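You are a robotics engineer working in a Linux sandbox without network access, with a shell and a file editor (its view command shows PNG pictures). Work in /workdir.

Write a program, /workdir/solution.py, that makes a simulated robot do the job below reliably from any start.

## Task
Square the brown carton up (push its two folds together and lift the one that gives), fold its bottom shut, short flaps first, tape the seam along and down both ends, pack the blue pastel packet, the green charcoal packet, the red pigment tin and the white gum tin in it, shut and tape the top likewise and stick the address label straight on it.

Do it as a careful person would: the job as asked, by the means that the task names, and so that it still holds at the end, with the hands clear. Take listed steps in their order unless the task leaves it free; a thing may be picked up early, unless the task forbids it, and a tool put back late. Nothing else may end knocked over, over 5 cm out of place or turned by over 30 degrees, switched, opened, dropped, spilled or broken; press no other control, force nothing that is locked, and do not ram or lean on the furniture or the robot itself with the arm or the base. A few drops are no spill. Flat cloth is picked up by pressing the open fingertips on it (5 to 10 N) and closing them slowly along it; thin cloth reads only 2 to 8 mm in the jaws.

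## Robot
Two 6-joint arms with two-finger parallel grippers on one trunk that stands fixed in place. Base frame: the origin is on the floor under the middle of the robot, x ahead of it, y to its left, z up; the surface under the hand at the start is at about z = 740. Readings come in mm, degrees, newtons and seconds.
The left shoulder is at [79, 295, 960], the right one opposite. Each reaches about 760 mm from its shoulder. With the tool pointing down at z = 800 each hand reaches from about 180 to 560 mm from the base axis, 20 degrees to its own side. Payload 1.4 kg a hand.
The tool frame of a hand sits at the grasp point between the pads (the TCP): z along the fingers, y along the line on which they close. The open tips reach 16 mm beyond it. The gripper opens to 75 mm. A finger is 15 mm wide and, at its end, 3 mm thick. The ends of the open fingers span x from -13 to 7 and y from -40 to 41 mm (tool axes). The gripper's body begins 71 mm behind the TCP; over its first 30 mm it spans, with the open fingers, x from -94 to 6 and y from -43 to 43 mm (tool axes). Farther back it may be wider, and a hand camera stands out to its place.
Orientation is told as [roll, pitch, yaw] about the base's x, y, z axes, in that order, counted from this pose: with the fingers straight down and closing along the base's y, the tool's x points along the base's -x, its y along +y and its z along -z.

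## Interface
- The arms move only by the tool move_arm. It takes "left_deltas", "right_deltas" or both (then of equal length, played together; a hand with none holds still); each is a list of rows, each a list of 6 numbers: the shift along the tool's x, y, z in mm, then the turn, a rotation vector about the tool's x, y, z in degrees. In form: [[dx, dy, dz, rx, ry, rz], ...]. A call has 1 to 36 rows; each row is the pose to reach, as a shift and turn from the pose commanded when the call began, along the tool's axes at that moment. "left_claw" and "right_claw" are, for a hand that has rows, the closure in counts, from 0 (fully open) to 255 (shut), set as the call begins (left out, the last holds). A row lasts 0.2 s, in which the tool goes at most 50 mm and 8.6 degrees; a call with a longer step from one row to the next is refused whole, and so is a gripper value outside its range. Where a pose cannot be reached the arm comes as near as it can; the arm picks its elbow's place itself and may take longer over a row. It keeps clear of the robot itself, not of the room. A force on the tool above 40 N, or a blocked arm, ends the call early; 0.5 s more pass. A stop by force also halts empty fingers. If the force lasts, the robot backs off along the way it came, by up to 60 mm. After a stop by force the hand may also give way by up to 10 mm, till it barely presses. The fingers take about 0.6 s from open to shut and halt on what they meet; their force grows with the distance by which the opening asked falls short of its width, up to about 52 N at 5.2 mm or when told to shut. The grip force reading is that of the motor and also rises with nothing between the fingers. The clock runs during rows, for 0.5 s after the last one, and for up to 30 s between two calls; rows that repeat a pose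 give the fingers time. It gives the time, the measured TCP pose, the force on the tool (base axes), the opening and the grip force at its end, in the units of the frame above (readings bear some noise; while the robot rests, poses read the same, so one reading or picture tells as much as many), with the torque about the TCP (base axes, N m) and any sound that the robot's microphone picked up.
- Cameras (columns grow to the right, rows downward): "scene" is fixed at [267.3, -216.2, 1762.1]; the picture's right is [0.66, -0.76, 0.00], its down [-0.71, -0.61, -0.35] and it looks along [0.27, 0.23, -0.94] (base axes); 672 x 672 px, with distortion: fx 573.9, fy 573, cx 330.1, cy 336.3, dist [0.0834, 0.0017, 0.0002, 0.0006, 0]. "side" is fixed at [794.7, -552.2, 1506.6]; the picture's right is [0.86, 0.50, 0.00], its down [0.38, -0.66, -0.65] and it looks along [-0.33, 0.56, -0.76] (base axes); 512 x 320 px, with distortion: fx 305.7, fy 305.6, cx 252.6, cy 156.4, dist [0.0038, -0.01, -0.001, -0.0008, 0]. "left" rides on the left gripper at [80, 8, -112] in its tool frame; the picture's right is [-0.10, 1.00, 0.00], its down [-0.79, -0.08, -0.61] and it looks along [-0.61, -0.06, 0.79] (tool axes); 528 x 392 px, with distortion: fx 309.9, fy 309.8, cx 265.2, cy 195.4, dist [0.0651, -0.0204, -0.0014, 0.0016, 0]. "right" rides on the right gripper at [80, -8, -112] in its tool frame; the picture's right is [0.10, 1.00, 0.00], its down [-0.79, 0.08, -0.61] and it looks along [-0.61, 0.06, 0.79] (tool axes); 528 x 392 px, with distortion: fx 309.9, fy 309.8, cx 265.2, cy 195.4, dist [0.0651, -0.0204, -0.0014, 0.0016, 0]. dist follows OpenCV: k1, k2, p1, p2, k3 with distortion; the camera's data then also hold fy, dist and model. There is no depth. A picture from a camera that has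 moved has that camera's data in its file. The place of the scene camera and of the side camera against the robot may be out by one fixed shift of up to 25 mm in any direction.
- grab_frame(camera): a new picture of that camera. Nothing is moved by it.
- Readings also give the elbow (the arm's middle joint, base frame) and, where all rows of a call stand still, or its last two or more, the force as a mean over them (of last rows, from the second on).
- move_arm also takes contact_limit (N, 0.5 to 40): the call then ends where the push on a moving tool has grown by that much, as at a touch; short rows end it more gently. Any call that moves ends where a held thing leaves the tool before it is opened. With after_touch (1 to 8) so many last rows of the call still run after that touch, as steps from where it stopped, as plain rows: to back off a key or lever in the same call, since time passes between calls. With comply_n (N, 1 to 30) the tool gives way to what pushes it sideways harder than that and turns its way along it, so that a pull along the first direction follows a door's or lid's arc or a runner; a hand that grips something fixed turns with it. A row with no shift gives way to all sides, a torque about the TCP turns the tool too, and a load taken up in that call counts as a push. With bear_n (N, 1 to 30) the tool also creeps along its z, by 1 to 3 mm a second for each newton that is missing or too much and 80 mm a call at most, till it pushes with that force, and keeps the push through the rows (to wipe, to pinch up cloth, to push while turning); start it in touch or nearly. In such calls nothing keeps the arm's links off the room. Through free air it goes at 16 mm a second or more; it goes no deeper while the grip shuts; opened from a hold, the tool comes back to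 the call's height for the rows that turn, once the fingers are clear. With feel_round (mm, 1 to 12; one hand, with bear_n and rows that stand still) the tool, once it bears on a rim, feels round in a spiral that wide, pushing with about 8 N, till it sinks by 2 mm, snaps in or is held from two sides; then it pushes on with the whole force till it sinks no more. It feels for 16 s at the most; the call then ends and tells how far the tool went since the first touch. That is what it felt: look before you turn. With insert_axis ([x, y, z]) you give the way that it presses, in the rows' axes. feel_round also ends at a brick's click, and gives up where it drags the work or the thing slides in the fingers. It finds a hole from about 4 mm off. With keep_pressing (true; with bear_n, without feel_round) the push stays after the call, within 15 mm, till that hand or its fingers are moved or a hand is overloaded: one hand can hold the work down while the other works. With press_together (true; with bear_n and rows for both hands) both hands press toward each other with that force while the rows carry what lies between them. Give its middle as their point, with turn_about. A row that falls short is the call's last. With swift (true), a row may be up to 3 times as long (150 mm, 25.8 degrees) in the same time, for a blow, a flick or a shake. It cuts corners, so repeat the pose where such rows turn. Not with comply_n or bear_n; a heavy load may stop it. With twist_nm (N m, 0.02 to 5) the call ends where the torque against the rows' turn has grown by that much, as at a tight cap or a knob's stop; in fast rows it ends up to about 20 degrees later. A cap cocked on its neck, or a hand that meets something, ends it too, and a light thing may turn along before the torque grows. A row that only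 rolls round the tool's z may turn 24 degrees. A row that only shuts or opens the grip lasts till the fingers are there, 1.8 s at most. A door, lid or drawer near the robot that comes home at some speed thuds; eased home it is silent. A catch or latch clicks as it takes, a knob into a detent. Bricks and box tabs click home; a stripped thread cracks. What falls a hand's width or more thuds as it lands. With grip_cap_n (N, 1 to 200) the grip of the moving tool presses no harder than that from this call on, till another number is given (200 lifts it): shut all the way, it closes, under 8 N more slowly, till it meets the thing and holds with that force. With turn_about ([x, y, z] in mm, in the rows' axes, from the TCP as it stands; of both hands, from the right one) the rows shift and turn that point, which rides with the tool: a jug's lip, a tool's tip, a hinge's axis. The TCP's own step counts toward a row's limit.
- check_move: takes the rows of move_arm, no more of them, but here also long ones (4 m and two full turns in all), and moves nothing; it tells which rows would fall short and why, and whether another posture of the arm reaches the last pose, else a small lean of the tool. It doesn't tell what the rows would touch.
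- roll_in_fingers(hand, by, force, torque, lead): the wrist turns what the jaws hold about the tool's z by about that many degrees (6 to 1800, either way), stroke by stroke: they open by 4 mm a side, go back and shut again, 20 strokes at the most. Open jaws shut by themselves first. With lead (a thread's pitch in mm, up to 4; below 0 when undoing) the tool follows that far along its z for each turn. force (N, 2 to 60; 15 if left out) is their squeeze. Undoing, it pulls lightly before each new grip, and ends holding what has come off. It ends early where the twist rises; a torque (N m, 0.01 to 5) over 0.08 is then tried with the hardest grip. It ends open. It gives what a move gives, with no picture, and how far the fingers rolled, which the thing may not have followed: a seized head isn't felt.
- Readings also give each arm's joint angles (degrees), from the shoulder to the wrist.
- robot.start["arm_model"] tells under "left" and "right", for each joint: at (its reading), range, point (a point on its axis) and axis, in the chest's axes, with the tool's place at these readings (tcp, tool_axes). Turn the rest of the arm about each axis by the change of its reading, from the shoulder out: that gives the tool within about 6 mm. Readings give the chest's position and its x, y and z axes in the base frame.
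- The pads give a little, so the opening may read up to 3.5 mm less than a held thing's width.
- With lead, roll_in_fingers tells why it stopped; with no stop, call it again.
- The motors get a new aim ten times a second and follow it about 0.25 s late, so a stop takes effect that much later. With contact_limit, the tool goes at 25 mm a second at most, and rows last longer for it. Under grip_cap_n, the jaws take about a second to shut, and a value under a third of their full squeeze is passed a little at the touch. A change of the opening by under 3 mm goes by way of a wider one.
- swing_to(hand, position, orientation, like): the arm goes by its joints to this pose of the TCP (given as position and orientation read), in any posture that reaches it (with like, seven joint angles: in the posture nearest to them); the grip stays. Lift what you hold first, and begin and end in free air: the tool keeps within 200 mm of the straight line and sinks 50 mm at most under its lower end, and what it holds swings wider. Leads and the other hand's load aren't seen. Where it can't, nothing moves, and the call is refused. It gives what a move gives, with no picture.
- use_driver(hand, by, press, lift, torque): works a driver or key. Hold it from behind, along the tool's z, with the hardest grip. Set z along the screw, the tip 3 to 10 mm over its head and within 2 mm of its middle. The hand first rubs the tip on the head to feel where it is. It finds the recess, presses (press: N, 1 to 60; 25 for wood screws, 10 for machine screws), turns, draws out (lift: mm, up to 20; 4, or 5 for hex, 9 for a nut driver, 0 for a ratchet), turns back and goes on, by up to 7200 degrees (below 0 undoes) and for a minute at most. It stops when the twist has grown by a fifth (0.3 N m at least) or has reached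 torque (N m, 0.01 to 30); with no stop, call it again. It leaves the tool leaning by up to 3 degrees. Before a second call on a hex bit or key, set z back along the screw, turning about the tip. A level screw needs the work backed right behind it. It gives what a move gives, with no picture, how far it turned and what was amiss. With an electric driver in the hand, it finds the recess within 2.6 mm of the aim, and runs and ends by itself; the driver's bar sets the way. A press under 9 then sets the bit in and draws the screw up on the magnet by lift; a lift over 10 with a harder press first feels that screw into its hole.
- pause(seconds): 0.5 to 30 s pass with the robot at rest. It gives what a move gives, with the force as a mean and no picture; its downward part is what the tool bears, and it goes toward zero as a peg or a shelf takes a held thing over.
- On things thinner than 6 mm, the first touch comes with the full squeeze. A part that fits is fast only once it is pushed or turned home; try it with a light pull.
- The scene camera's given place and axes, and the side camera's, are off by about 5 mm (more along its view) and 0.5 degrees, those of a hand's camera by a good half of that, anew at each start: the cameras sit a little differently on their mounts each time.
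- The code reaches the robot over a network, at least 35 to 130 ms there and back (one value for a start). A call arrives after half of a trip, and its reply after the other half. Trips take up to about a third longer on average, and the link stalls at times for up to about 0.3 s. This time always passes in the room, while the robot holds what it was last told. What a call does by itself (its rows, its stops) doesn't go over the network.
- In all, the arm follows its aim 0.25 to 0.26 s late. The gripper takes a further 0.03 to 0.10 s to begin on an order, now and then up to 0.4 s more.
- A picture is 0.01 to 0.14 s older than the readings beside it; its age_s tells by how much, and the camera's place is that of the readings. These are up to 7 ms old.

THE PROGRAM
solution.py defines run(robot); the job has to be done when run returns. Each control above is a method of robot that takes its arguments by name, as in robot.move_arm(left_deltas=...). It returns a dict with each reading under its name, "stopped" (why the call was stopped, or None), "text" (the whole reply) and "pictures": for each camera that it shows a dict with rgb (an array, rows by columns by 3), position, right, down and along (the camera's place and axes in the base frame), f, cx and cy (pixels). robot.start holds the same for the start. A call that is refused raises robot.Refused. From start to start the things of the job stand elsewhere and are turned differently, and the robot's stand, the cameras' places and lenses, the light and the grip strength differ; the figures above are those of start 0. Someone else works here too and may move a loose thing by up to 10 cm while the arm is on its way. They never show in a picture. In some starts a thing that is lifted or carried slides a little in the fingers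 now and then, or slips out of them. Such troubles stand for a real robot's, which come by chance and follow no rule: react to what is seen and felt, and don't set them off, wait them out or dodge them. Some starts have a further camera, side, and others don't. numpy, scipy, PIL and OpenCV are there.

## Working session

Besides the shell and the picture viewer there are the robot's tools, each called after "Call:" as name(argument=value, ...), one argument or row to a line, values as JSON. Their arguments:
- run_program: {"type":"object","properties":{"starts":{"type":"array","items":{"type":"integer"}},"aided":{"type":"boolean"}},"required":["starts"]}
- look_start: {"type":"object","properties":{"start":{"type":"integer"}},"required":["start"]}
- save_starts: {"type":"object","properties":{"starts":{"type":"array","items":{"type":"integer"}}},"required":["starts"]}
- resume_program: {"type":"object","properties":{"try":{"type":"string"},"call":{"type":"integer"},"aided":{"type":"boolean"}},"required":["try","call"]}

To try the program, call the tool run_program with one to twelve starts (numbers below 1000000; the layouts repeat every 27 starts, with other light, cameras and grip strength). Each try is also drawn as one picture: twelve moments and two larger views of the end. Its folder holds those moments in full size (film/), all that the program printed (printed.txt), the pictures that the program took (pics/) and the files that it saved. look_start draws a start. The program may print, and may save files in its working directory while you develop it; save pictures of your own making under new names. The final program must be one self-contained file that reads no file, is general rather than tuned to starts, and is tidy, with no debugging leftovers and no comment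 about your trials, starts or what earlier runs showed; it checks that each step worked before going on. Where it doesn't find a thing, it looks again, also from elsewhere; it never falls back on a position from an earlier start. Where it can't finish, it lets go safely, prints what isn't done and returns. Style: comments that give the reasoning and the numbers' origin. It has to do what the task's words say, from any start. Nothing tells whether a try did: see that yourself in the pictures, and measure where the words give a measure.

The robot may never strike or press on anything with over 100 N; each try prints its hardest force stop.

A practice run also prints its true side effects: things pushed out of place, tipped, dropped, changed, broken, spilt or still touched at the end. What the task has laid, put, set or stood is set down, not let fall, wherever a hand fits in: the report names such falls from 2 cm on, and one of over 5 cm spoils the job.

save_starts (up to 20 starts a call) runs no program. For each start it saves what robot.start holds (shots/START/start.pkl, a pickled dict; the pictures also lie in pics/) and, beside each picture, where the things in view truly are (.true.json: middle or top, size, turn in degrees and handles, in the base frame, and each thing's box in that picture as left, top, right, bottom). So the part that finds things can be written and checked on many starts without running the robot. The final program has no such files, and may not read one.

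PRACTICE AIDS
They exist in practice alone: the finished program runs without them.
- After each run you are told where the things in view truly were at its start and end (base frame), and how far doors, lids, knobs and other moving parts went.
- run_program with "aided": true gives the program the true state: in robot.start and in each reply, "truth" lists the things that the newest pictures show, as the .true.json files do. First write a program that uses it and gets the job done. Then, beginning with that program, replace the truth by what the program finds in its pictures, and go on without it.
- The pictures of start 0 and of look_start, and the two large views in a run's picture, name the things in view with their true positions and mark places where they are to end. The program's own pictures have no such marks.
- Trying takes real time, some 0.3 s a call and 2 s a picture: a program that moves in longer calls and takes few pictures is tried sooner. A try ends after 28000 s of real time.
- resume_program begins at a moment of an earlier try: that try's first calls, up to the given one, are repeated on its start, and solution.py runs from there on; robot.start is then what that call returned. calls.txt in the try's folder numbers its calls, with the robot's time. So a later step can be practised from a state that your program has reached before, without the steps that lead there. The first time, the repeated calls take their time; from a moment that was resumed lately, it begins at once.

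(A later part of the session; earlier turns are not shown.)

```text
truly, parts that move: brown carton front bottom flap turns from 90 (shut) to 0 (open) degrees: 0 at the start, -9.6 to 90.4 on the way, 90 at the end; brown carton left bottom flap turns from 90 (shut) to 0 (open) degrees: 0 at the start, -0.1 to 161.2 on the way, 89.7 at the end; brown carton back bottom flap turns from 90 (shut) to 0 (open) degrees: 0 at the start, -30.7 to 90.5 on the way, 90 at the end; brown carton right bottom flap turns from 90 (shut) to 0 (open) degrees: -0 at the start, -0 to 166.9 on the way, 89.7 at the end; brown carton left wall turns from 90 (shut) to 0 (open) degrees: 2 at the start, 2 to 135 on the way, 88.7 at the end; brown carton back wall turns from 90 (shut) to 0 (open) degrees: 178 at the start, 45 to 178 on the way, 91.3 at the end; brown carton right wall turns from 90 (shut) to 0 (open) degrees: 2 at the start, 2 to 135 on the way, 88.7 at the end; brown carton left top flap turns from 90 (shut) to 0 (open) degrees: 0 at the start, 0 to 168.9 on the way, 101.8 at the end

start 71: the program ran to its end; ended at 1412 s after 768 calls; force stops 0; side effects: none; picture: runs/089_start71/film.png
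truly, at the start (base frame, mm): brown carton middle [455.0, -165.0, 742.0], turned -90.0 degrees; blue pastel packet middle [432.0, 157.0, 752.0], turned 62.0 degrees; brown carton inside top [410.0, -165.0, 828.0], turned -90.0 degrees; green charcoal packet middle [313.0, 100.0, 751.0], turned 71.0 degrees; red pigment tin middle [536.0, 170.0, 761.0], turned -88.0 degrees; white gum tin middle [633.0, -43.0, 758.0], turned 91.0 degrees; address label middle [620.0, 55.0, 815.0], turned -90.0 degrees; brown carton left bottom flap middle [365.0, -130.0, 749.0], turned to 0.0 degrees (shut 90.0, open 0.0); brown carton front bottom flap middle [361.0, -165.0, 742.0], turned to 0.0 degrees (shut 90.0, open 0.0); brown carton left wall middle [455.0, -130.0, 749.0], turned to 2.0 degrees (shut 90.0, open 0.0); brown carton back bottom flap middle [361.0, -335.0, 752.0], turned to 0.0 degrees (shut 90.0, open 0.0); brown carton left top flap middle [545.0, -130.0, 749.0], turned to 0.0 degrees (shut 90.0, open 0.0); brown carton right bottom flap middle [365.0, -370.0, 745.0], turned to -0.0 degrees (shut 90.0, open 0.0); brown carton back wall middle [455.0, -335.0, 752.0], turned to 178.0 degrees (shut 90.0, open 0.0); brown carton front top flap middle [549.0, -165.0, 742.0], turned to 0.0 degrees (shut 90.0, open 0.0); brown carton right wall middle [455.0, -370.0, 745.0], turned to 2.0 degrees (shut 90.0, open 0.0)
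truly, at the end (base frame, mm): brown carton middle [477.0, -152.0, 792.0], turned -51.0 degrees; blue pastel packet middle [447.0, -197.0, 758.0], turned -48.0 degrees; brown carton inside top [410.0, -207.0, 748.0], turned -51.0 degrees; red pigment tin middle [437.0, -187.0, 790.0], turned -144.0 degrees; white gum tin middle [385.0, -233.0, 787.0], turned 40.0 degrees; address label middle [383.0, -231.0, 845.0], turned -140.0 degrees; brown carton right top flap middle [461.0, -272.0, 832.0], turned to 100.1 degrees (shut 90.0, open 0.0); brown carton back top flap middle [380.0, -240.0, 843.0], turned to 90.2 degrees (shut 90.0, open 0.0); brown carton back wall middle [347.0, -267.0, 792.0], turned to 92.3 degrees (shut 90.0, open 0.0); brown carton right wall middle [489.0, -304.0, 792.0], turned to 87.7 degrees (shut 90.0, open 0.0); brown carton front top flap middle [443.0, -179.0, 843.0], turned to 90.2 degrees (shut 90.0, open 0.0); brown carton back bottom flap middle [380.0, -240.0, 742.0], turned to 90.0 degrees (shut 90.0, open 0.0); brown carton left top flap middle [363.0, -147.0, 833.0], turned to 98.4 degrees (shut 90.0, open 0.0); brown carton front bottom flap middle [443.0, -179.0, 742.0], turned to 90.0 degrees (shut 90.0, open 0.0); brown carton left bottom flap middle [363.0, -148.0, 745.0], turned to 89.7 degrees (shut 90.0, open 0.0); brown carton left wall middle [334.0, -115.0, 792.0], turned to 87.7 degrees (shut 90.0, open 0.0)
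truly, parts that move: brown carton left bottom flap turns from 90 (shut) to 0 (open) degrees: 0 at the start, 0 to 166.4 on the way, 89.7 at the end; brown carton front bottom flap turns from 90 (shut) to 0 (open) degrees: 0 at the start, -7.9 to 90.5 on the way, 90 at the end; brown carton left wall turns from 90 (shut) to 0 (open) degrees: 2 at the start, 2 to 135 on the way, 87.7 at the end; brown carton back bottom flap turns from 90 (shut) to 0 (open) degrees: 0 at the start, -21.7 to 90.5 on the way, 90 at the end; brown carton left top flap turns from 90 (shut) to 0 (open) degrees: 0 at the start, 0 to 163.2 on the way, 98.4 at the end; brown carton right bottom flap turns from 90 (shut) to 0 (open) degrees: -0 at the start, -0 to 162.8 on the way, 89.7 at the end; brown carton back wall turns from 90 (shut) to 0 (open) degrees: 178 at the start, 45 to 178 on the way, 92.3 at the end; brown carton front top flap turns from 90 (shut) to 0 (open) degrees: 0 at the start, -6.4 to 90.5 on the way, 90.2 at the end

start 72: the program ran to its end; ended at 1461 s after 786 calls; force stops 0; side effects: none; picture: runs/089_start72/film.png
truly, at the start (base frame, mm): brown carton middle [506.0, -244.0, 742.0], turned -97.0 degrees; blue pastel packet middle [561.0, -28.0, 752.0], turned -117.0 degrees; brown carton inside top [462.0, -239.0, 828.0], turned -97.0 degrees; green charcoal packet middle [421.0, -18.0, 751.0], turned -85.0 degrees; red pigment tin middle [580.0, 130.0, 761.0], turned 151.0 degrees; white gum tin middle [501.0, 95.0, 758.0], turned 158.0 degrees; address label middle [716.0, -58.0, 815.0], turned -77.0 degrees; brown carton front bottom flap middle [413.0, -233.0, 742.0], turned to 0.0 degrees (shut 90.0, open 0.0);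 brown carton left bottom flap middle [421.0, -198.0, 749.0], turned to 0.0 degrees (shut 90.0, open 0.0); brown carton back bottom flap middle [393.0, -402.0, 752.0], turned to 0.0 degrees (shut 90.0, open 0.0); brown carton left wall middle [510.0, -209.0, 749.0], turned to 2.0 degrees (shut 90.0, open 0.0); brown carton right bottom flap middle [393.0, -437.0, 745.0], turned to -0.0 degrees (shut 90.0, open 0.0); brown carton back wall middle [487.0, -412.0, 752.0], turned to 178.0 degrees (shut 90.0, open 0.0); brown carton right wall middle [483.0, -448.0, 745.0], turned to 2.0 degrees (shut 90.0, open 0.0); brown carton left top flap middle [600.0, -219.0, 749.0], turned to 0.0 degrees (shut 90.0, open 0.0); brown carton front top flap middle [599.0, -255.0, 742.0], turned to 0.0 degrees (shut 90.0, open 0.0)
truly, at the end (base frame, mm): brown carton middle [476.0, -266.0, 792.0], turned -80.0 degrees; blue pastel packet middle [422.0, -293.0, 758.0], turned -78.0 degrees; brown carton inside top [391.0, -280.0, 748.0], turned -80.0 degrees; green charcoal packet middle [359.0, -294.0, 758.0], turned -79.0 degrees; address label middle [349.0, -288.0, 845.0], turned -172.0 degrees; brown carton back top flap middle [349.0, -294.0, 843.0], turned to 90.2 degrees (shut 90.0, open 0.0); brown carton right top flap middle [403.0, -362.0, 832.0], turned to 99.3 degrees (shut 90.0, open 0.0); brown carton back wall middle [306.0, -301.0, 792.0], turned to 92.3 degrees (shut 90.0, open 0.0); brown carton right wall middle [411.0, -404.0, 792.0], turned to 87.7 degrees (shut 90.0, open 0.0); brown carton front top flap middle [434.0, -273.0, 843.0], turned to 90.1 degrees (shut 90.0, open 0.0); brown carton back bottom flap middle [349.0, -294.0, 742.0], turned to 90.0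 degrees (shut 90.0, open 0.0); brown carton left top flap middle [379.0, -205.0, 834.0], turned to 97.2 degrees (shut 90.0, open 0.0); brown carton front bottom flap middle [434.0, -273.0, 742.0], turned to 90.0 degrees (shut 90.0, open 0.0); brown carton left bottom flap middle [380.0, -205.0, 745.0], turned to 89.7 degrees (shut 90.0, open 0.0); brown carton left wall middle [371.0, -163.0, 792.0], turned to 87.7 degrees (shut 90.0, open 0.0); red tape gun middle [528.0, -631.0, 769.0], turned 12.0 degrees
truly, parts that move: brown carton front bottom flap turns from 90 (shut) to 0 (open) degrees: 0 at the start, -6 to 90.5 on the way, 90 at the end; brown carton left bottom flap turns from 90 (shut) to 0 (open) degrees: 0 at the start, 0 to 165.5 on the way, 89.7 at the end; brown carton back bottom flap turns from 90 (shut) to 0 (open) degrees: 0 at the start, -21.3 to 90.5 on the way, 90 at the end; brown carton left wall turns from 90 (shut) to 0 (open) degrees: 2 at the start, 2 to 135 on the way, 87.7 at the end; brown carton right bottom flap turns from 90 (shut) to 0 (open) degrees: -0 at the start, -0 to 163.6 on the way, 89.7 at the end; brown carton back wall turns from 90 (shut) to 0 (open) degrees: 178 at the start, 45 to 178 on the way, 92.3 at the end; brown carton right wall turns from 90 (shut) to 0 (open) degrees: 2 at the start, 2 to 135 on the way, 87.7 at the end; brown carton left top flap turns from 90 (shut) to 0 (open) degrees: 0 at the start, 0 to 161 on the way, 97.2 at the end

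start 73: the program ran to its end; ended at 1422 s after 749 calls; force stops 0; side effects: none; picture: runs/089_start73/film.png
truly, at the start (base frame, mm): brown carton middle [505.0, -165.0, 742.0], turned -90.0 degrees; blue pastel packet middle [465.0, 45.0, 752.0], turned -87.0 degrees; brown carton inside top [460.0, -165.0, 828.0], turned -90.0 degrees; green charcoal packet middle [385.0, 50.0, 751.0], turned -94.0 degrees; red pigment tin middle [431.0, 172.0, 761.0], turned 148.0 degrees; white gum tin middle [341.0, -52.0, 758.0], turned 88.0 degrees; address label middle [670.0, 55.0, 815.0], turned -90.0 degrees; brown carton front bottom flap middle [411.0, -165.0, 742.0], turned to 0.0 degrees (shut 90.0, open 0.0); brown carton left bottom flap middle [415.0, -130.0, 749.0], turned to 0.0 degrees (shut 90.0, open 0.0); brown carton back bottom flap middle [411.0, -335.0, 752.0], turned to 0.0 degrees (shut 90.0, open 0.0); brown carton right bottom flap middle [415.0, -370.0, 745.0], turned to -0.0 degrees (shut 90.0, open 0.0); brown carton left wall middle [505.0, -130.0, 749.0], turned to 2.0 degrees (shut 90.0, open 0.0); brown carton back wall middle [505.0, -335.0, 752.0], turned to 178.0 degrees (shut 90.0, open 0.0); brown carton right wall middle [505.0, -370.0, 745.0], turned to 2.0 degrees (shut 90.0, open 0.0); brown carton left top flap middle [595.0, -130.0, 749.0], turned to 0.0 degrees (shut 90.0, open 0.0); brown carton front top flap middle [599.0, -165.0, 742.0], turned to 0.0 degrees (shut 90.0, open 0.0)
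truly, at the end (base frame, mm): brown carton middle [502.0, -164.0, 792.0], turned -57.0 degrees; blue pastel packet middle [464.0, -205.0, 758.0], turned -54.0 degrees; brown carton inside top [429.0, -211.0, 748.0], turned -57.0 degrees; green charcoal packet middle [416.0, -241.0, 757.0], turned 123.0 degrees; red pigment tin middle [454.0, -192.0, 790.0], turned 89.0 degrees; white gum tin middle [402.0, -229.0, 785.0], turned 27.0 degrees; address label middle [397.0, -224.0, 846.0], turned -145.0 degrees; brown carton back top flap middle [392.0, -234.0, 844.0], turned to 88.8 degrees (shut 90.0, open 0.0); brown carton right top flap middle [472.0, -276.0, 839.0], turned to 89.7 degrees (shut 90.0, open 0.0); brown carton back wall middle [356.0, -258.0, 792.0], turned to 89.6 degrees (shut 90.0, open 0.0); brown carton front top flap middle [466.0, -187.0, 843.0], turned to 90.0 degrees (shut 90.0, open 0.0); brown carton right wall middle [495.0, -313.0, 792.0], turned to 90.4 degrees (shut 90.0, open 0.0); brown carton left top flap middle [385.0, -144.0, 829.0], turned to 103.6 degrees (shut 90.0, open 0.0); brown carton back bottom flap middle [392.0, -234.0, 742.0], turned to 90.0 degrees (shut 90.0, open 0.0); brown carton left wall middle [362.0, -109.0, 792.0], turned to 90.4 degrees (shut 90.0, open 0.0); brown carton front bottom flap middle [466.0, -187.0, 742.0], turned to 90.0 degrees (shut 90.0, open 0.0)
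truly, parts that move: brown carton front bottom flap turns from 90 (shut) to 0 (open) degrees: 0 at the start, -6.2 to 90.7 on the way, 90 at the end; brown carton left bottom flap turns from 90 (shut) to 0 (open) degrees: 0 at the start, 0 to 162.7 on the way, 91.8 at the end; brown carton back bottom flap turns from 90 (shut) to 0 (open) degrees: 0 at the start, -22.7 to 90.7 on the way, 90 at the end; brown carton right bottom flap turns from 90 (shut) to 0 (open) degrees: -0 at the start, -0 to 163.1 on the way, 89.7 at the end; brown carton left wall turns from 90 (shut) to 0 (open) degrees: 2 at the start, 2 to 135 on the way, 90.4 at the end; brown carton back wall turns from 90 (shut) to 0 (open) degrees: 178 at the start, 45 to 178 on the way, 89.6 at the end; brown carton right wall turns from 90 (shut) to 0 (open) degrees: 2 at the start, 2 to 135 on the way, 90.4 at the end; brown carton left top flap turns from 90 (shut) to 0 (open) degrees: 0 at the start, -0.7 to 172 on the way, 103.6 at the end

start 74: the program ran to its end; ended at 1511 s after 797 calls; force stops 1, the hardest at 40 N; side effects: none; picture: runs/089_start74/film.png
truly, at the start (base frame, mm): brown carton middle [484.0, -85.0, 742.0], turned -100.0 degrees; blue pastel packet middle [449.0, 238.0, 752.0], turned 94.0 degrees; brown carton inside top [440.0, -77.0, 828.0], turned -100.0 degrees; green charcoal packet middle [341.0, 206.0, 751.0], turned -136.0 degrees; red pigment tin middle [605.0, 291.0, 761.0], turned -143.0 degrees; white gum tin middle [546.0, 100.0, 758.0], turned -123.0 degrees; address label middle [680.0, 96.0, 815.0], turned -76.0 degrees; brown carton front bottom flap middle [392.0, -68.0, 742.0], turned to 0.0 degrees (shut 90.0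, open 0.0); brown carton left bottom flap middle [402.0, -35.0, 749.0], turned to 0.0 degrees (shut 90.0, open 0.0); brown carton back bottom flap middle [362.0, -236.0, 752.0], turned to 0.0 degrees (shut 90.0, open 0.0); brown carton left wall middle [490.0, -50.0, 749.0], turned to 2.0 degrees (shut 90.0, open 0.0); brown carton right bottom flap middle [359.0, -271.0, 745.0], turned to -0.0 degrees (shut 90.0, open 0.0); brown carton back wall middle [454.0, -252.0, 752.0], turned to 178.0 degrees (shut 90.0, open 0.0); brown carton right wall middle [448.0, -287.0, 745.0], turned to 2.0 degrees (shut 90.0, open 0.0); brown carton left top flap middle [579.0, -66.0, 749.0], turned to 0.0 degrees (shut 90.0, open 0.0); brown carton front top flap middle [576.0, -101.0, 742.0], turned to 0.0 degrees (shut 90.0, open 0.0)
truly, at the end (base frame, mm): brown carton middle [468.0, -101.0, 792.0], turned -40.0 degrees; blue pastel packet middle [446.0, -154.0, 758.0], turned -37.0 degrees; brown carton inside top [413.0, -167.0, 748.0], turned -40.0 degrees; red pigment tin middle [435.0, -144.0, 790.0], turned -177.0 degrees; white gum tin middle [395.0, -195.0, 787.0], turned -102.0 degrees; address label middle [395.0, -199.0, 845.0], turned -129.0 degrees; brown carton back top flap middle [390.0, -205.0, 843.0], turned to 90.4 degrees (shut 90.0, open 0.0); brown carton right top flap middle [475.0, -221.0, 831.0], turned to 101.0 degrees (shut 90.0, open 0.0); brown carton back wall middle [362.0, -238.0, 792.0], turned to 92.3 degrees (shut 90.0, open 0.0); brown carton right wall middle [509.0, -247.0, 792.0], turned to 87.7 degrees (shut 90.0, open 0.0); brown carton front top flap middle [440.0, -134.0, 843.0], turned to 90.2 degrees (shut 90.0, open 0.0);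 brown carton back bottom flap middle [390.0, -205.0, 742.0], turned to 90.0 degrees (shut 90.0, open 0.0); brown carton left top flap middle [355.0, -118.0, 835.0], turned to 95.6 degrees (shut 90.0, open 0.0); brown carton right bottom flap middle [475.0, -221.0, 745.0], turned to 89.7 degrees (shut 90.0, open 0.0); brown carton front bottom flap middle [440.0, -134.0, 742.0], turned to 90.0 degrees (shut 90.0, open 0.0); brown carton left wall middle [321.0, -92.0, 792.0], turned to 87.7 degrees (shut 90.0, open 0.0)
truly, parts that move: brown carton front bottom flap turns from 90 (shut) to 0 (open) degrees: 0 at the start, -6 to 90.5 on the way, 90 at the end; brown carton left bottom flap turns from 90 (shut) to 0 (open) degrees: 0 at the start, 0 to 163.3 on the way, 89.7 at the end; brown carton back bottom flap turns from 90 (shut) to 0 (open) degrees: 0 at the start, -23.3 to 90.6 on the way, 90 at the end; brown carton left wall turns from 90 (shut) to 0 (open) degrees: 2 at the start, 2 to 135 on the way, 87.7 at the end; brown carton right bottom flap turns from 90 (shut) to 0 (open) degrees: -0 at the start, -0 to 167.7 on the way, 89.7 at the end; brown carton back wall turns from 90 (shut) to 0 (open) degrees: 178 at the start, 45 to 178 on the way, 92.3 at the end; brown carton right wall turns from 90 (shut) to 0 (open) degrees: 2 at the start, 2 to 135 on the way, 87.7 at the end; brown carton left top flap turns from 90 (shut) to 0 (open) degrees: 0 at the start, 0 to 158.5 on the way, 95.6 at the end
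a move was stopped: stopped in row 4 (left hand): the force on the tool passed its limit at 40 N (the readings are from after the stop); the commanded pose is now the measured one; trying again

start 75: the program ran to its end; ended at 1398 s after 768 calls; force stops 0; side effects: none; picture: runs/089_start75/film.png
truly, at the start (base frame, mm): brown carton middle [345.0, -164.0, 742.0], turned -57.0 degrees; blue pastel packet middle [386.0, 53.0, 752.0], turned 157.0 degrees; brown carton inside top [307.0, -188.0, 828.0], turned -57.0 degrees; green charcoal packet middle [268.0, 91.0, 751.0], turned -112.0 degrees; red pigment tin middle [432.0, 147.0, 761.0], turned -24.0 degrees; white gum tin middle [487.0, 32.0, 758.0], turned 69.0 degrees; address label middle [580.0, 72.0, 815.0], turned -77.0 degrees; brown carton left wall middle [325.0, -134.0, 749.0], turned to 2.0 degrees (shut 90.0, open 0.0); brown carton left bottom flap middle [250.0, -183.0, 749.0], turned to 0.0 degrees (shut 90.0, open 0.0); brown carton front bottom flap middle [266.0, -215.0, 742.0], turned to 0.0 degrees (shut 90.0, open 0.0); brown carton left top flap middle [401.0, -85.0, 749.0], turned to 0.0 degrees (shut 90.0, open 0.0); brown carton front top flap middle [423.0, -112.0, 742.0], turned to 0.0 degrees (shut 90.0, open 0.0); brown carton back wall middle [438.0, -306.0, 752.0], turned to 178.0 degrees (shut 90.0, open 0.0); brown carton back bottom flap middle [359.0, -357.0, 752.0], turned to 0.0 degrees (shut 90.0, open 0.0); brown carton back top flap middle [516.0, -254.0, 752.0], turned to 0.0 degrees (shut 90.0, open 0.0); brown carton right top flap middle [532.0, -286.0, 745.0], turned to -0.0 degrees (shut 90.0, open 0.0)
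truly, at the end (base frame, mm): brown carton middle [566.0, -176.0, 792.0], turned -70.0 degrees; blue pastel packet middle [520.0, -211.0, 758.0], turned 112.0 degrees; brown carton inside top [484.0, -205.0, 748.0], turned -70.0 degrees; green charcoal packet middle [467.0, -236.0, 757.0], turned 109.0 degrees; white gum tin middle [457.0, -223.0, 785.0], turned -5.0 degrees; address label middle [442.0, -222.0, 845.0], turned -162.0 degrees; brown carton back top flap middle [445.0, -225.0, 843.0], turned to 89.9 degrees (shut 90.0, open 0.0); brown carton right top flap middle [510.0, -282.0, 839.0], turned to 89.7 degrees (shut 90.0, open 0.0); brown carton back wall middle [404.0, -239.0, 792.0], turned to 92.0 degrees (shut 90.0, open 0.0); brown carton front top flap middle [525.0, -190.0, 843.0], turned to 90.0 degrees (shut 90.0, open 0.0); brown carton right wall middle [526.0, -323.0, 792.0], turned to 88.0 degrees (shut 90.0, open 0.0); brown carton left top flap middle [460.0, -132.0, 829.0], turned to 103.2 degrees (shut 90.0, open 0.0); brown carton back bottom flap middle [445.0, -225.0, 742.0], turned to 90.0 degrees (shut 90.0, open 0.0); brown carton left wall middle [444.0, -93.0, 792.0], turned to 88.0 degrees (shut 90.0, open 0.0); brown carton left bottom flap middle [460.0, -133.0, 749.0], turned to 94.0 degrees (shut 90.0, open 0.0); brown carton front bottom flap middle [525.0, -190.0, 742.0], turned to 90.0 degrees (shut 90.0, open 0.0)
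truly, parts that move: brown carton left wall turns from 90 (shut) to 0 (open) degrees: 2 at the start, 2 to 135 on the way, 88 at the end; brown carton left bottom flap turns from 90 (shut) to 0 (open) degrees: 0 at the start, 0 to 163.8 on the way, 94 at the end; brown carton front bottom flap turns from 90 (shut) to 0 (open) degrees: 0 at the start, -3.6 to 90.5 on the way, 90 at the end; brown carton left top flap turns from 90 (shut) to 0 (open) degrees: 0 at the start, -0.1 to 171.6 on the way, 103.2 at the end; brown carton front top flap turns from 90 (shut) to 0 (open) degrees: 0 at the start, -5.9 to 90.3 on the way, 90 at the end; brown carton back wall turns from 90 (shut) to 0 (open) degrees: 178 at the start, 45 to 178 on the way, 92 at the end; brown carton back bottom flap turns from 90 (shut) to 0 (open) degrees: 0 at the start, -30.7 to 90.5 on the way, 90 at the end; brown carton back top flap turns from 90 (shut) to 0 (open) degrees: 0 at the start, -6.5 to 90.3 on the way, 89.9 at the end

start 76: the program ran to its end; ended at 1404 s after 742 calls; force stops 0; side effects: none; picture: runs/089_start76/film.png
truly, at the start (base frame, mm): brown carton middle [454.0, -134.0, 742.0], turned -66.0 degrees; blue pastel packet middle [396.0, 67.0, 752.0], turned -85.0 degrees; brown carton inside top [414.0, -152.0, 828.0], turned -66.0 degrees; green charcoal packet middle [322.0, 219.0, 751.0], turned 46.0 degrees; red pigment tin middle [651.0, -51.0, 761.0], turned -31.0 degrees; white gum tin middle [473.0, 105.0, 758.0], turned -148.0 degrees; address label middle [592.0, 184.0, 815.0], turned -77.0 degrees; brown carton left bottom flap middle [358.0, -139.0, 749.0], turned to 0.0 degrees (shut 90.0, open 0.0); brown carton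 front bottom flap middle [369.0, -173.0, 742.0], turned to 0.0 degrees (shut 90.0, open 0.0); brown carton left wall middle [440.0, -102.0, 749.0], turned to 2.0 degrees (shut 90.0, open 0.0); brown carton back bottom flap middle [439.0, -327.0, 752.0], turned to 0.0 degrees (shut 90.0, open 0.0); brown carton left top flap middle [522.0, -65.0, 749.0], turned to 0.0 degrees (shut 90.0, open 0.0); brown carton front top flap middle [540.0, -95.0, 742.0], turned to 0.0 degrees (shut 90.0, open 0.0); brown carton back wall middle [524.0, -289.0, 752.0], turned to 178.0 degrees (shut 90.0, open 0.0); brown carton right bottom flap middle [457.0, -358.0, 745.0], turned to -0.0 degrees (shut 90.0, open 0.0); brown carton back top flap middle [610.0, -250.0, 752.0], turned to 0.0 degrees (shut 90.0, open 0.0)
truly, at the end (base frame, mm): brown carton middle [546.0, -49.0, 792.0], turned -41.0 degrees; blue pastel packet middle [522.0, -101.0, 758.0], turned -39.0 degrees; brown carton inside top [489.0, -115.0, 748.0], turned -41.0 degrees; green charcoal packet middle [488.0, -150.0, 757.0], turned -40.0 degrees; red pigment tin middle [516.0, -96.0, 791.0], turned -71.0 degrees; white gum tin middle [472.0, -142.0, 785.0], turned 170.0 degrees; address label middle [465.0, -140.0, 845.0], turned -131.0 degrees; brown carton back top flap middle [464.0, -151.0, 843.0], turned to 90.2 degrees (shut 90.0, open 0.0); brown carton back wall middle [436.0, -183.0, 792.0], turned to 91.9 degrees (shut 90.0, open 0.0); brown carton right top flap middle [549.0, -169.0, 839.0], turned to 89.9 degrees (shut 90.0, open 0.0); brown carton front top flap middle [518.0, -82.0, 843.0], turned to 90.1 degrees (shut 90.0, open 0.0); brown carton right wall middle [582.0, -197.0, 792.0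], turned to 88.1 degrees (shut 90.0, open 0.0); brown carton left top flap middle [432.0, -63.0, 829.0], turned to 103.6 degrees (shut 90.0, open 0.0); brown carton back bottom flap middle [464.0, -151.0, 742.0], turned to 90.0 degrees (shut 90.0, open 0.0); brown carton right bottom flap middle [549.0, -169.0, 745.0], turned to 89.7 degrees (shut 90.0, open 0.0); brown carton left wall middle [400.0, -36.0, 792.0], turned to 88.1 degrees (shut 90.0, open 0.0)
truly, parts that move: brown carton left bottom flap turns from 90 (shut) to 0 (open) degrees: 0 at the start, 0 to 166.4 on the way, 93.1 at the end; brown carton front bottom flap turns from 90 (shut) to 0 (open) degrees: 0 at the start, -10.4 to 90.5 on the way, 90 at the end; brown carton left wall turns from 90 (shut) to 0 (open) degrees: 2 at the start, 2 to 135 on the way, 88.1 at the end; brown carton back bottom flap turns from 90 (shut) to 0 (open) degrees: 0 at the start, -21.3 to 90.5 on the way, 90 at the end; brown carton left top flap turns from 90 (shut) to 0 (open) degrees: 0 at the start, 0 to 172 on the way, 103.6 at the end; brown carton front top flap turns from 90 (shut) to 0 (open) degrees: 0 at the start, -9.4 to 90.4 on the way, 90.1 at the end; brown carton back wall turns from 90 (shut) to 0 (open) degrees: 178 at the start, 45 to 178 on the way, 91.9 at the end; brown carton right bottom flap turns from 90 (shut) to 0 (open) degrees: -0 at the start, -0 to 166.9 on the way, 89.7 at the end

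start 77: the program ran to its end; ended at 1412 s after 774 calls; force stops 0; side effects: none; picture: runs/089_start77/film.png
truly, at the start (base frame, mm): brown carton middle [380.0, -234.0, 742.0], turned -79.0 degrees; blue pastel packet middle [342.0, -8.0, 752.0], turned -62.0 degrees; brown carton inside top [336.0, -243.0, 828.0], turned -79.0 degrees; green charcoal packet middle [532.0, 47.0, 751.0], turned -82.0 degrees; red pigment tin middle [380.0, 151.0, 761.0], turned 69.0 degrees; white gum tin middle [431.0, 3.0, 758.0], turned 91.0 degrees; address label middle [659.0, 20.0, 815.0], turned -82.0 degrees; brown carton back bottom flap middle [319.0, -419.0, 752.0], turned to 0.0 degrees (shut 90.0, open 0.0); brown carton back wall middle [411.0, -401.0, 752.0], turned to 178.0 degrees (shut 90.0, open 0.0); brown carton front bottom flap middle [288.0, -252.0, 742.0], turned to 0.0 degrees (shut 90.0, open 0.0); brown carton left bottom flap middle [285.0, -217.0, 749.0], turned to 0.0 degrees (shut 90.0, open 0.0); brown carton left wall middle [373.0, -200.0, 749.0], turned to 2.0 degrees (shut 90.0, open 0.0); brown carton right bottom flap middle [330.0, -452.0, 745.0], turned to -0.0 degrees (shut 90.0, open 0.0); brown carton back top flap middle [504.0, -384.0, 752.0], turned to 0.0 degrees (shut 90.0, open 0.0); brown carton front top flap middle [472.0, -217.0, 742.0], turned to 0.0 degrees (shut 90.0, open 0.0); brown carton left top flap middle [462.0, -183.0, 749.0], turned to 0.0 degrees (shut 90.0, open 0.0)
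truly, at the end (base frame, mm): brown carton middle [469.0, -208.0, 792.0], turned -50.0 degrees; blue pastel packet middle [436.0, -260.0, 758.0], turned -44.0 degrees; brown carton inside top [403.0, -264.0, 748.0], turned -50.0 degrees; green charcoal packet middle [394.0, -300.0, 757.0], turned -49.0 degrees; red pigment tin middle [434.0, -245.0, 790.0], turned 20.0 degrees; white gum tin middle [378.0, -288.0, 785.0], turned 42.0 degrees; address label middle [376.0, -294.0, 845.0], turned -139.0 degrees; brown carton right top flap middle [454.0, -326.0, 839.0], turned to 89.8 degrees (shut 90.0, open 0.0); brown carton back top flap middle [372.0, -295.0, 843.0], turned to 90.0 degrees (shut 90.0, open 0.0); brown carton back wall middle [339.0, -323.0, 792.0], turned to 91.3 degrees (shut 90.0, open 0.0); brown carton front top flap middle [436.0, -236.0, 843.0], turned to 90.0 degrees (shut 90.0, open 0.0); brown carton right wall middle [482.0, -359.0, 792.0], turned to 88.7 degrees (shut 90.0, open 0.0); brown carton left top flap middle [353.0, -204.0, 829.0], turned to 103.3 degrees (shut 90.0, open 0.0); brown carton right bottom flap middle [454.0, -326.0, 745.0], turned to 89.7 degrees (shut 90.0, open 0.0); brown carton back bottom flap middle [372.0, -295.0, 742.0], turned to 90.0 degrees (shut 90.0, open 0.0); brown carton front bottom flap middle [436.0, -236.0, 742.0], turned to 90.0 degrees (shut 90.0, open 0.0)
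truly, parts that move: brown carton back bottom flap turns from 90 (shut) to 0 (open) degrees: 0 at the start, -29.9 to 90.4 on the way, 90 at the end; brown carton back wall turns from 90 (shut) to 0 (open) degrees: 178 at the start, 45 to 178 on the way, 91.3 at the end; brown carton front bottom flap turns from 90 (shut) to 0 (open) degrees: 0 at the start, -7 to 90.5 on the way, 90 at the end; brown carton left bottom flap turns from 90 (shut) to 0 (open) degrees: 0 at the start, 0 to 163.4 on the way, 92.8 at the end; brown carton left wall turns from 90 (shut) to 0 (open) degrees: 2 at the start, 2 to 135 on the way, 88.7 at the end; brown carton right bottom flap turns from 90 (shut) to 0 (open) degrees: -0 at the start, -0 to 165 on the way, 89.7 at the end; brown carton back top flap turns from 90 (shut) to 0 (open) degrees: 0 at the start, -7.5 to 90.3 on the way, 90 at the end; brown carton front top flap turns from 90 (shut) to 0 (open) degrees: 0 at the start, -6.1 to 90.3 on the way, 90 at the end
a move through free air was stopped; trying again

start 78: the program ran to its end; ended at 1444 s after 757 calls; force stops 0; side effects: none; picture: runs/089_start78/film.png
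truly, at the start (base frame, mm): brown carton middle [422.0, -66.0, 742.0], turned -76.0 degrees; blue pastel packet middle [485.0, 226.0, 752.0], turned 111.0 degrees; brown carton inside top [379.0, -77.0, 828.0], turned -76.0 degrees; green charcoal packet middle [371.0, 140.0, 751.0], turned -116.0 degrees; red pigment tin middle [594.0, 139.0, 761.0], turned -25.0 degrees; white gum tin middle [688.0, 16.0, 758.0], turned 163.0 degrees; address label middle [609.0, 274.0, 815.0], turned -74.0 degrees; brown carton front bottom flap middle [331.0, -89.0, 742.0], turned to 0.0 degrees (shut 90.0, open 0.0); brown carton left bottom flap middle [326.0, -54.0, 749.0], turned to 0.0 degrees (shut 90.0, open 0.0); brown carton left wall middle [414.0, -32.0, 749.0], turned to 2.0 degrees (shut 90.0, open 0.0); brown carton back bottom flap middle [372.0, -254.0, 752.0], turned to 0.0 degrees (shut 90.0, open 0.0); brown carton right bottom flap middle [384.0, -287.0, 745.0], turned to -0.0 degrees (shut 90.0, open 0.0); brown carton back wall middle [463.0, -231.0, 752.0], turned to 178.0 degrees (shut 90.0, open 0.0); brown carton right wall middle [471.0, -265.0, 745.0], turned to 2.0 degrees (shut 90.0, open 0.0); brown carton left top flap middle [501.0, -11.0, 749.0], turned to 0.0 degrees (shut 90.0, open 0.0); brown carton front top flap middle [513.0, -44.0, 742.0], turned to 0.0 degrees (shut 90.0, open 0.0)
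truly, at the end (base frame, mm): brown carton middle [536.0, -7.0, 792.0], turned -43.0 degrees; blue pastel packet middle [510.0, -57.0, 758.0], turned 139.0 degrees; brown carton inside top [477.0, -70.0, 748.0], turned -43.0 degrees; green charcoal packet middle [466.0, -104.0, 758.0], turned 137.0 degrees; red pigment tin middle [501.0, -48.0, 790.0], turned -67.0 degrees; white gum tin middle [458.0, -98.0, 787.0], turned 123.0 degrees; address label middle [453.0, -96.0, 845.0], turned -132.0 degrees; brown carton back top flap middle [452.0, -106.0, 843.0], turned to 90.1 degrees (shut 90.0, open 0.0); brown carton right top flap middle [536.0, -127.0, 833.0], turned to 98.8 degrees (shut 90.0, open 0.0); brown carton back wall middle [422.0, -138.0, 792.0], turned to 92.3 degrees (shut 90.0, open 0.0); brown carton right wall middle [568.0, -155.0, 792.0], turned to 87.7 degrees (shut 90.0, open 0.0); brown carton front top flap middle [507.0, -38.0, 843.0], turned to 90.2 degrees (shut 90.0, open 0.0); brown carton back bottom flap middle [452.0, -106.0, 742.0], turned to 90.0 degrees (shut 90.0, open 0.0); brown carton left top flap middle [422.0, -17.0, 833.0], turned to 98.1 degrees (shut 90.0, open 0.0); red tape gun middle [525.0, -486.0, 769.0], turned 9.0 degrees; brown carton front bottom flap middle [507.0, -38.0, 742.0], turned to 90.0 degrees (shut 90.0, open 0.0)
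truly, parts that move: brown carton front bottom flap turns from 90 (shut) to 0 (open) degrees: 0 at the start, -1.4 to 90.4 on the way, 90 at the end; brown carton left bottom flap turns from 90 (shut) to 0 (open) degrees: 0 at the start, 0 to 158.8 on the way, 89.7 at the end; brown carton left wall turns from 90 (shut) to 0 (open) degrees: 2 at the start, 2 to 135 on the way, 87.7 at the end; brown carton back bottom flap turns from 90 (shut) to 0 (open) degrees: 0 at the start, -30.9 to 90.5 on the way, 90 at the end; brown carton right bottom flap turns from 90 (shut) to 0 (open) degrees: -0 at the start, -0 to 166.3 on the way, 89.7 at the end; brown carton back wall turns from 90 (shut) to 0 (open) degrees: 178 at the start, 45 to 178 on the way, 92.3 at the end; brown carton right wall turns from 90 (shut) to 0 (open) degrees: 2 at the start, 2 to 135 on the way, 87.7 at the end; brown carton left top flap turns from 90 (shut) to 0 (open) degrees: 0 at the start, 0 to 162.6 on the way, 98.1 at the end
the red tin was no longer in its place; trying again

start 79: the program ran to its end; ended at 1409 s after 800 calls; force stops 0; side effects: none; picture: runs/089_start79/film.png
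truly, at the start (base frame, mm): brown carton middle [407.0, -102.0, 742.0], turned -97.0 degrees; blue pastel packet middle [400.0, 126.0, 752.0], turned -97.0 degrees; brown carton inside top [363.0, -97.0, 828.0], turned -97.0 degrees; green charcoal packet middle [312.0, 226.0, 751.0], turned -106.0 degrees; red pigment tin middle [516.0, 79.0, 761.0], turned 12.0 degrees; white gum tin middle [564.0, 304.0, 758.0], turned -19.0 degrees; address label middle [597.0, 106.0, 815.0], turned -90.0 degrees; brown carton front bottom flap middle [314.0, -91.0, 742.0], turned to 0.0 degrees (shut 90.0, open 0.0); brown carton left bottom flap middle [322.0, -57.0, 749.0], turned to 0.0 degrees (shut 90.0, open 0.0); brown carton back bottom flap middle [295.0, -260.0, 752.0], turned to 0.0 degrees (shut 90.0, open 0.0); brown carton left wall middle [411.0, -67.0, 749.0], turned to 2.0 degrees (shut 90.0, open 0.0); brown carton back wall middle [388.0, -271.0, 752.0], turned to 178.0 degrees (shut 90.0, open 0.0); brown carton right bottom flap middle [295.0, -295.0, 745.0], turned to -0.0 degrees (shut 90.0, open 0.0); brown carton right wall middle [384.0, -306.0, 745.0], turned to 2.0 degrees (shut 90.0, open 0.0); brown carton front top flap middle [501.0, -113.0, 742.0], turned to 0.0 degrees (shut 90.0, open 0.0); brown carton left top flap middle [501.0, -77.0, 749.0], turned to 0.0 degrees (shut 90.0, open 0.0)
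truly, at the end (base frame, mm): brown carton middle [573.0, -98.0, 792.0], turned -51.0 degrees; blue pastel packet middle [539.0, -147.0, 758.0], turned -48.0 degrees; brown carton inside top [506.0, -153.0, 748.0], turned -51.0 degrees; green charcoal packet middle [493.0, -186.0, 758.0], turned 128.0 degrees; red pigment tin middle [529.0, -132.0, 790.0], turned 12.0 degrees; white gum tin middle [482.0, -178.0, 787.0], turned -68.0 degrees; address label middle [482.0, -176.0, 845.0], turned -140.0 degrees; brown carton back top flap middle [477.0, -186.0, 843.0], turned to 90.1 degrees (shut 90.0, open 0.0); brown carton back wall middle [443.0, -213.0, 792.0], turned to 92.3 degrees (shut 90.0, open 0.0); brown carton right top flap middle [558.0, -218.0, 832.0], turned to 100.0 degrees (shut 90.0, open 0.0); brown carton right wall middle [586.0, -250.0, 792.0], turned to 87.7 degrees (shut 90.0, open 0.0); brown carton front top flap middle [540.0, -126.0, 843.0], turned to 90.2 degrees (shut 90.0, open 0.0); brown carton left top flap middle [459.0, -94.0, 833.0], turned to 98.7 degrees (shut 90.0, open 0.0); red tape gun middle [476.0, -487.0, 769.0], turned 9.0 degrees; brown carton back bottom flap middle [477.0, -186.0, 742.0], turned to 90.0 degrees (shut 90.0, open 0.0); brown carton right bottom flap middle [557.0, -218.0, 745.0], turned to 89.7 degrees (shut 90.0, open 0.0)
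truly, parts that move: brown carton front bottom flap turns from 90 (shut) to 0 (open) degrees: 0 at the start, -2.4 to 90.5 on the way, 90 at the end; brown carton left bottom flap turns from 90 (shut) to 0 (open) degrees: 0 at the start, 0 to 163.1 on the way, 89.7 at the end; brown carton back bottom flap turns from 90 (shut) to 0 (open) degrees: 0 at the start, -30.4 to 90.5 on the way, 90 at the end; brown carton left wall turns from 90 (shut) to 0 (open) degrees: 2 at the start, 2 to 135 on the way, 87.7 at the end; brown carton back wall turns from 90 (shut) to 0 (open) degrees: 178 at the start, 45 to 178 on the way, 92.3 at the end; brown carton right bottom flap turns from 90 (shut) to 0 (open) degrees: -0 at the start, -0 to 164.1 on the way, 89.7 at the end; brown carton right wall turns from 90 (shut) to 0 (open) degrees: 2 at the start, 2 to 135 on the way, 87.7 at the end; brown carton front top flap turns from 90 (shut) to 0 (open) degrees: 0 at the start, -8.4 to 90.5 on the way, 90.2 at the end
the red tin was no longer in its place; trying again
a move through free air was stopped; trying again
```

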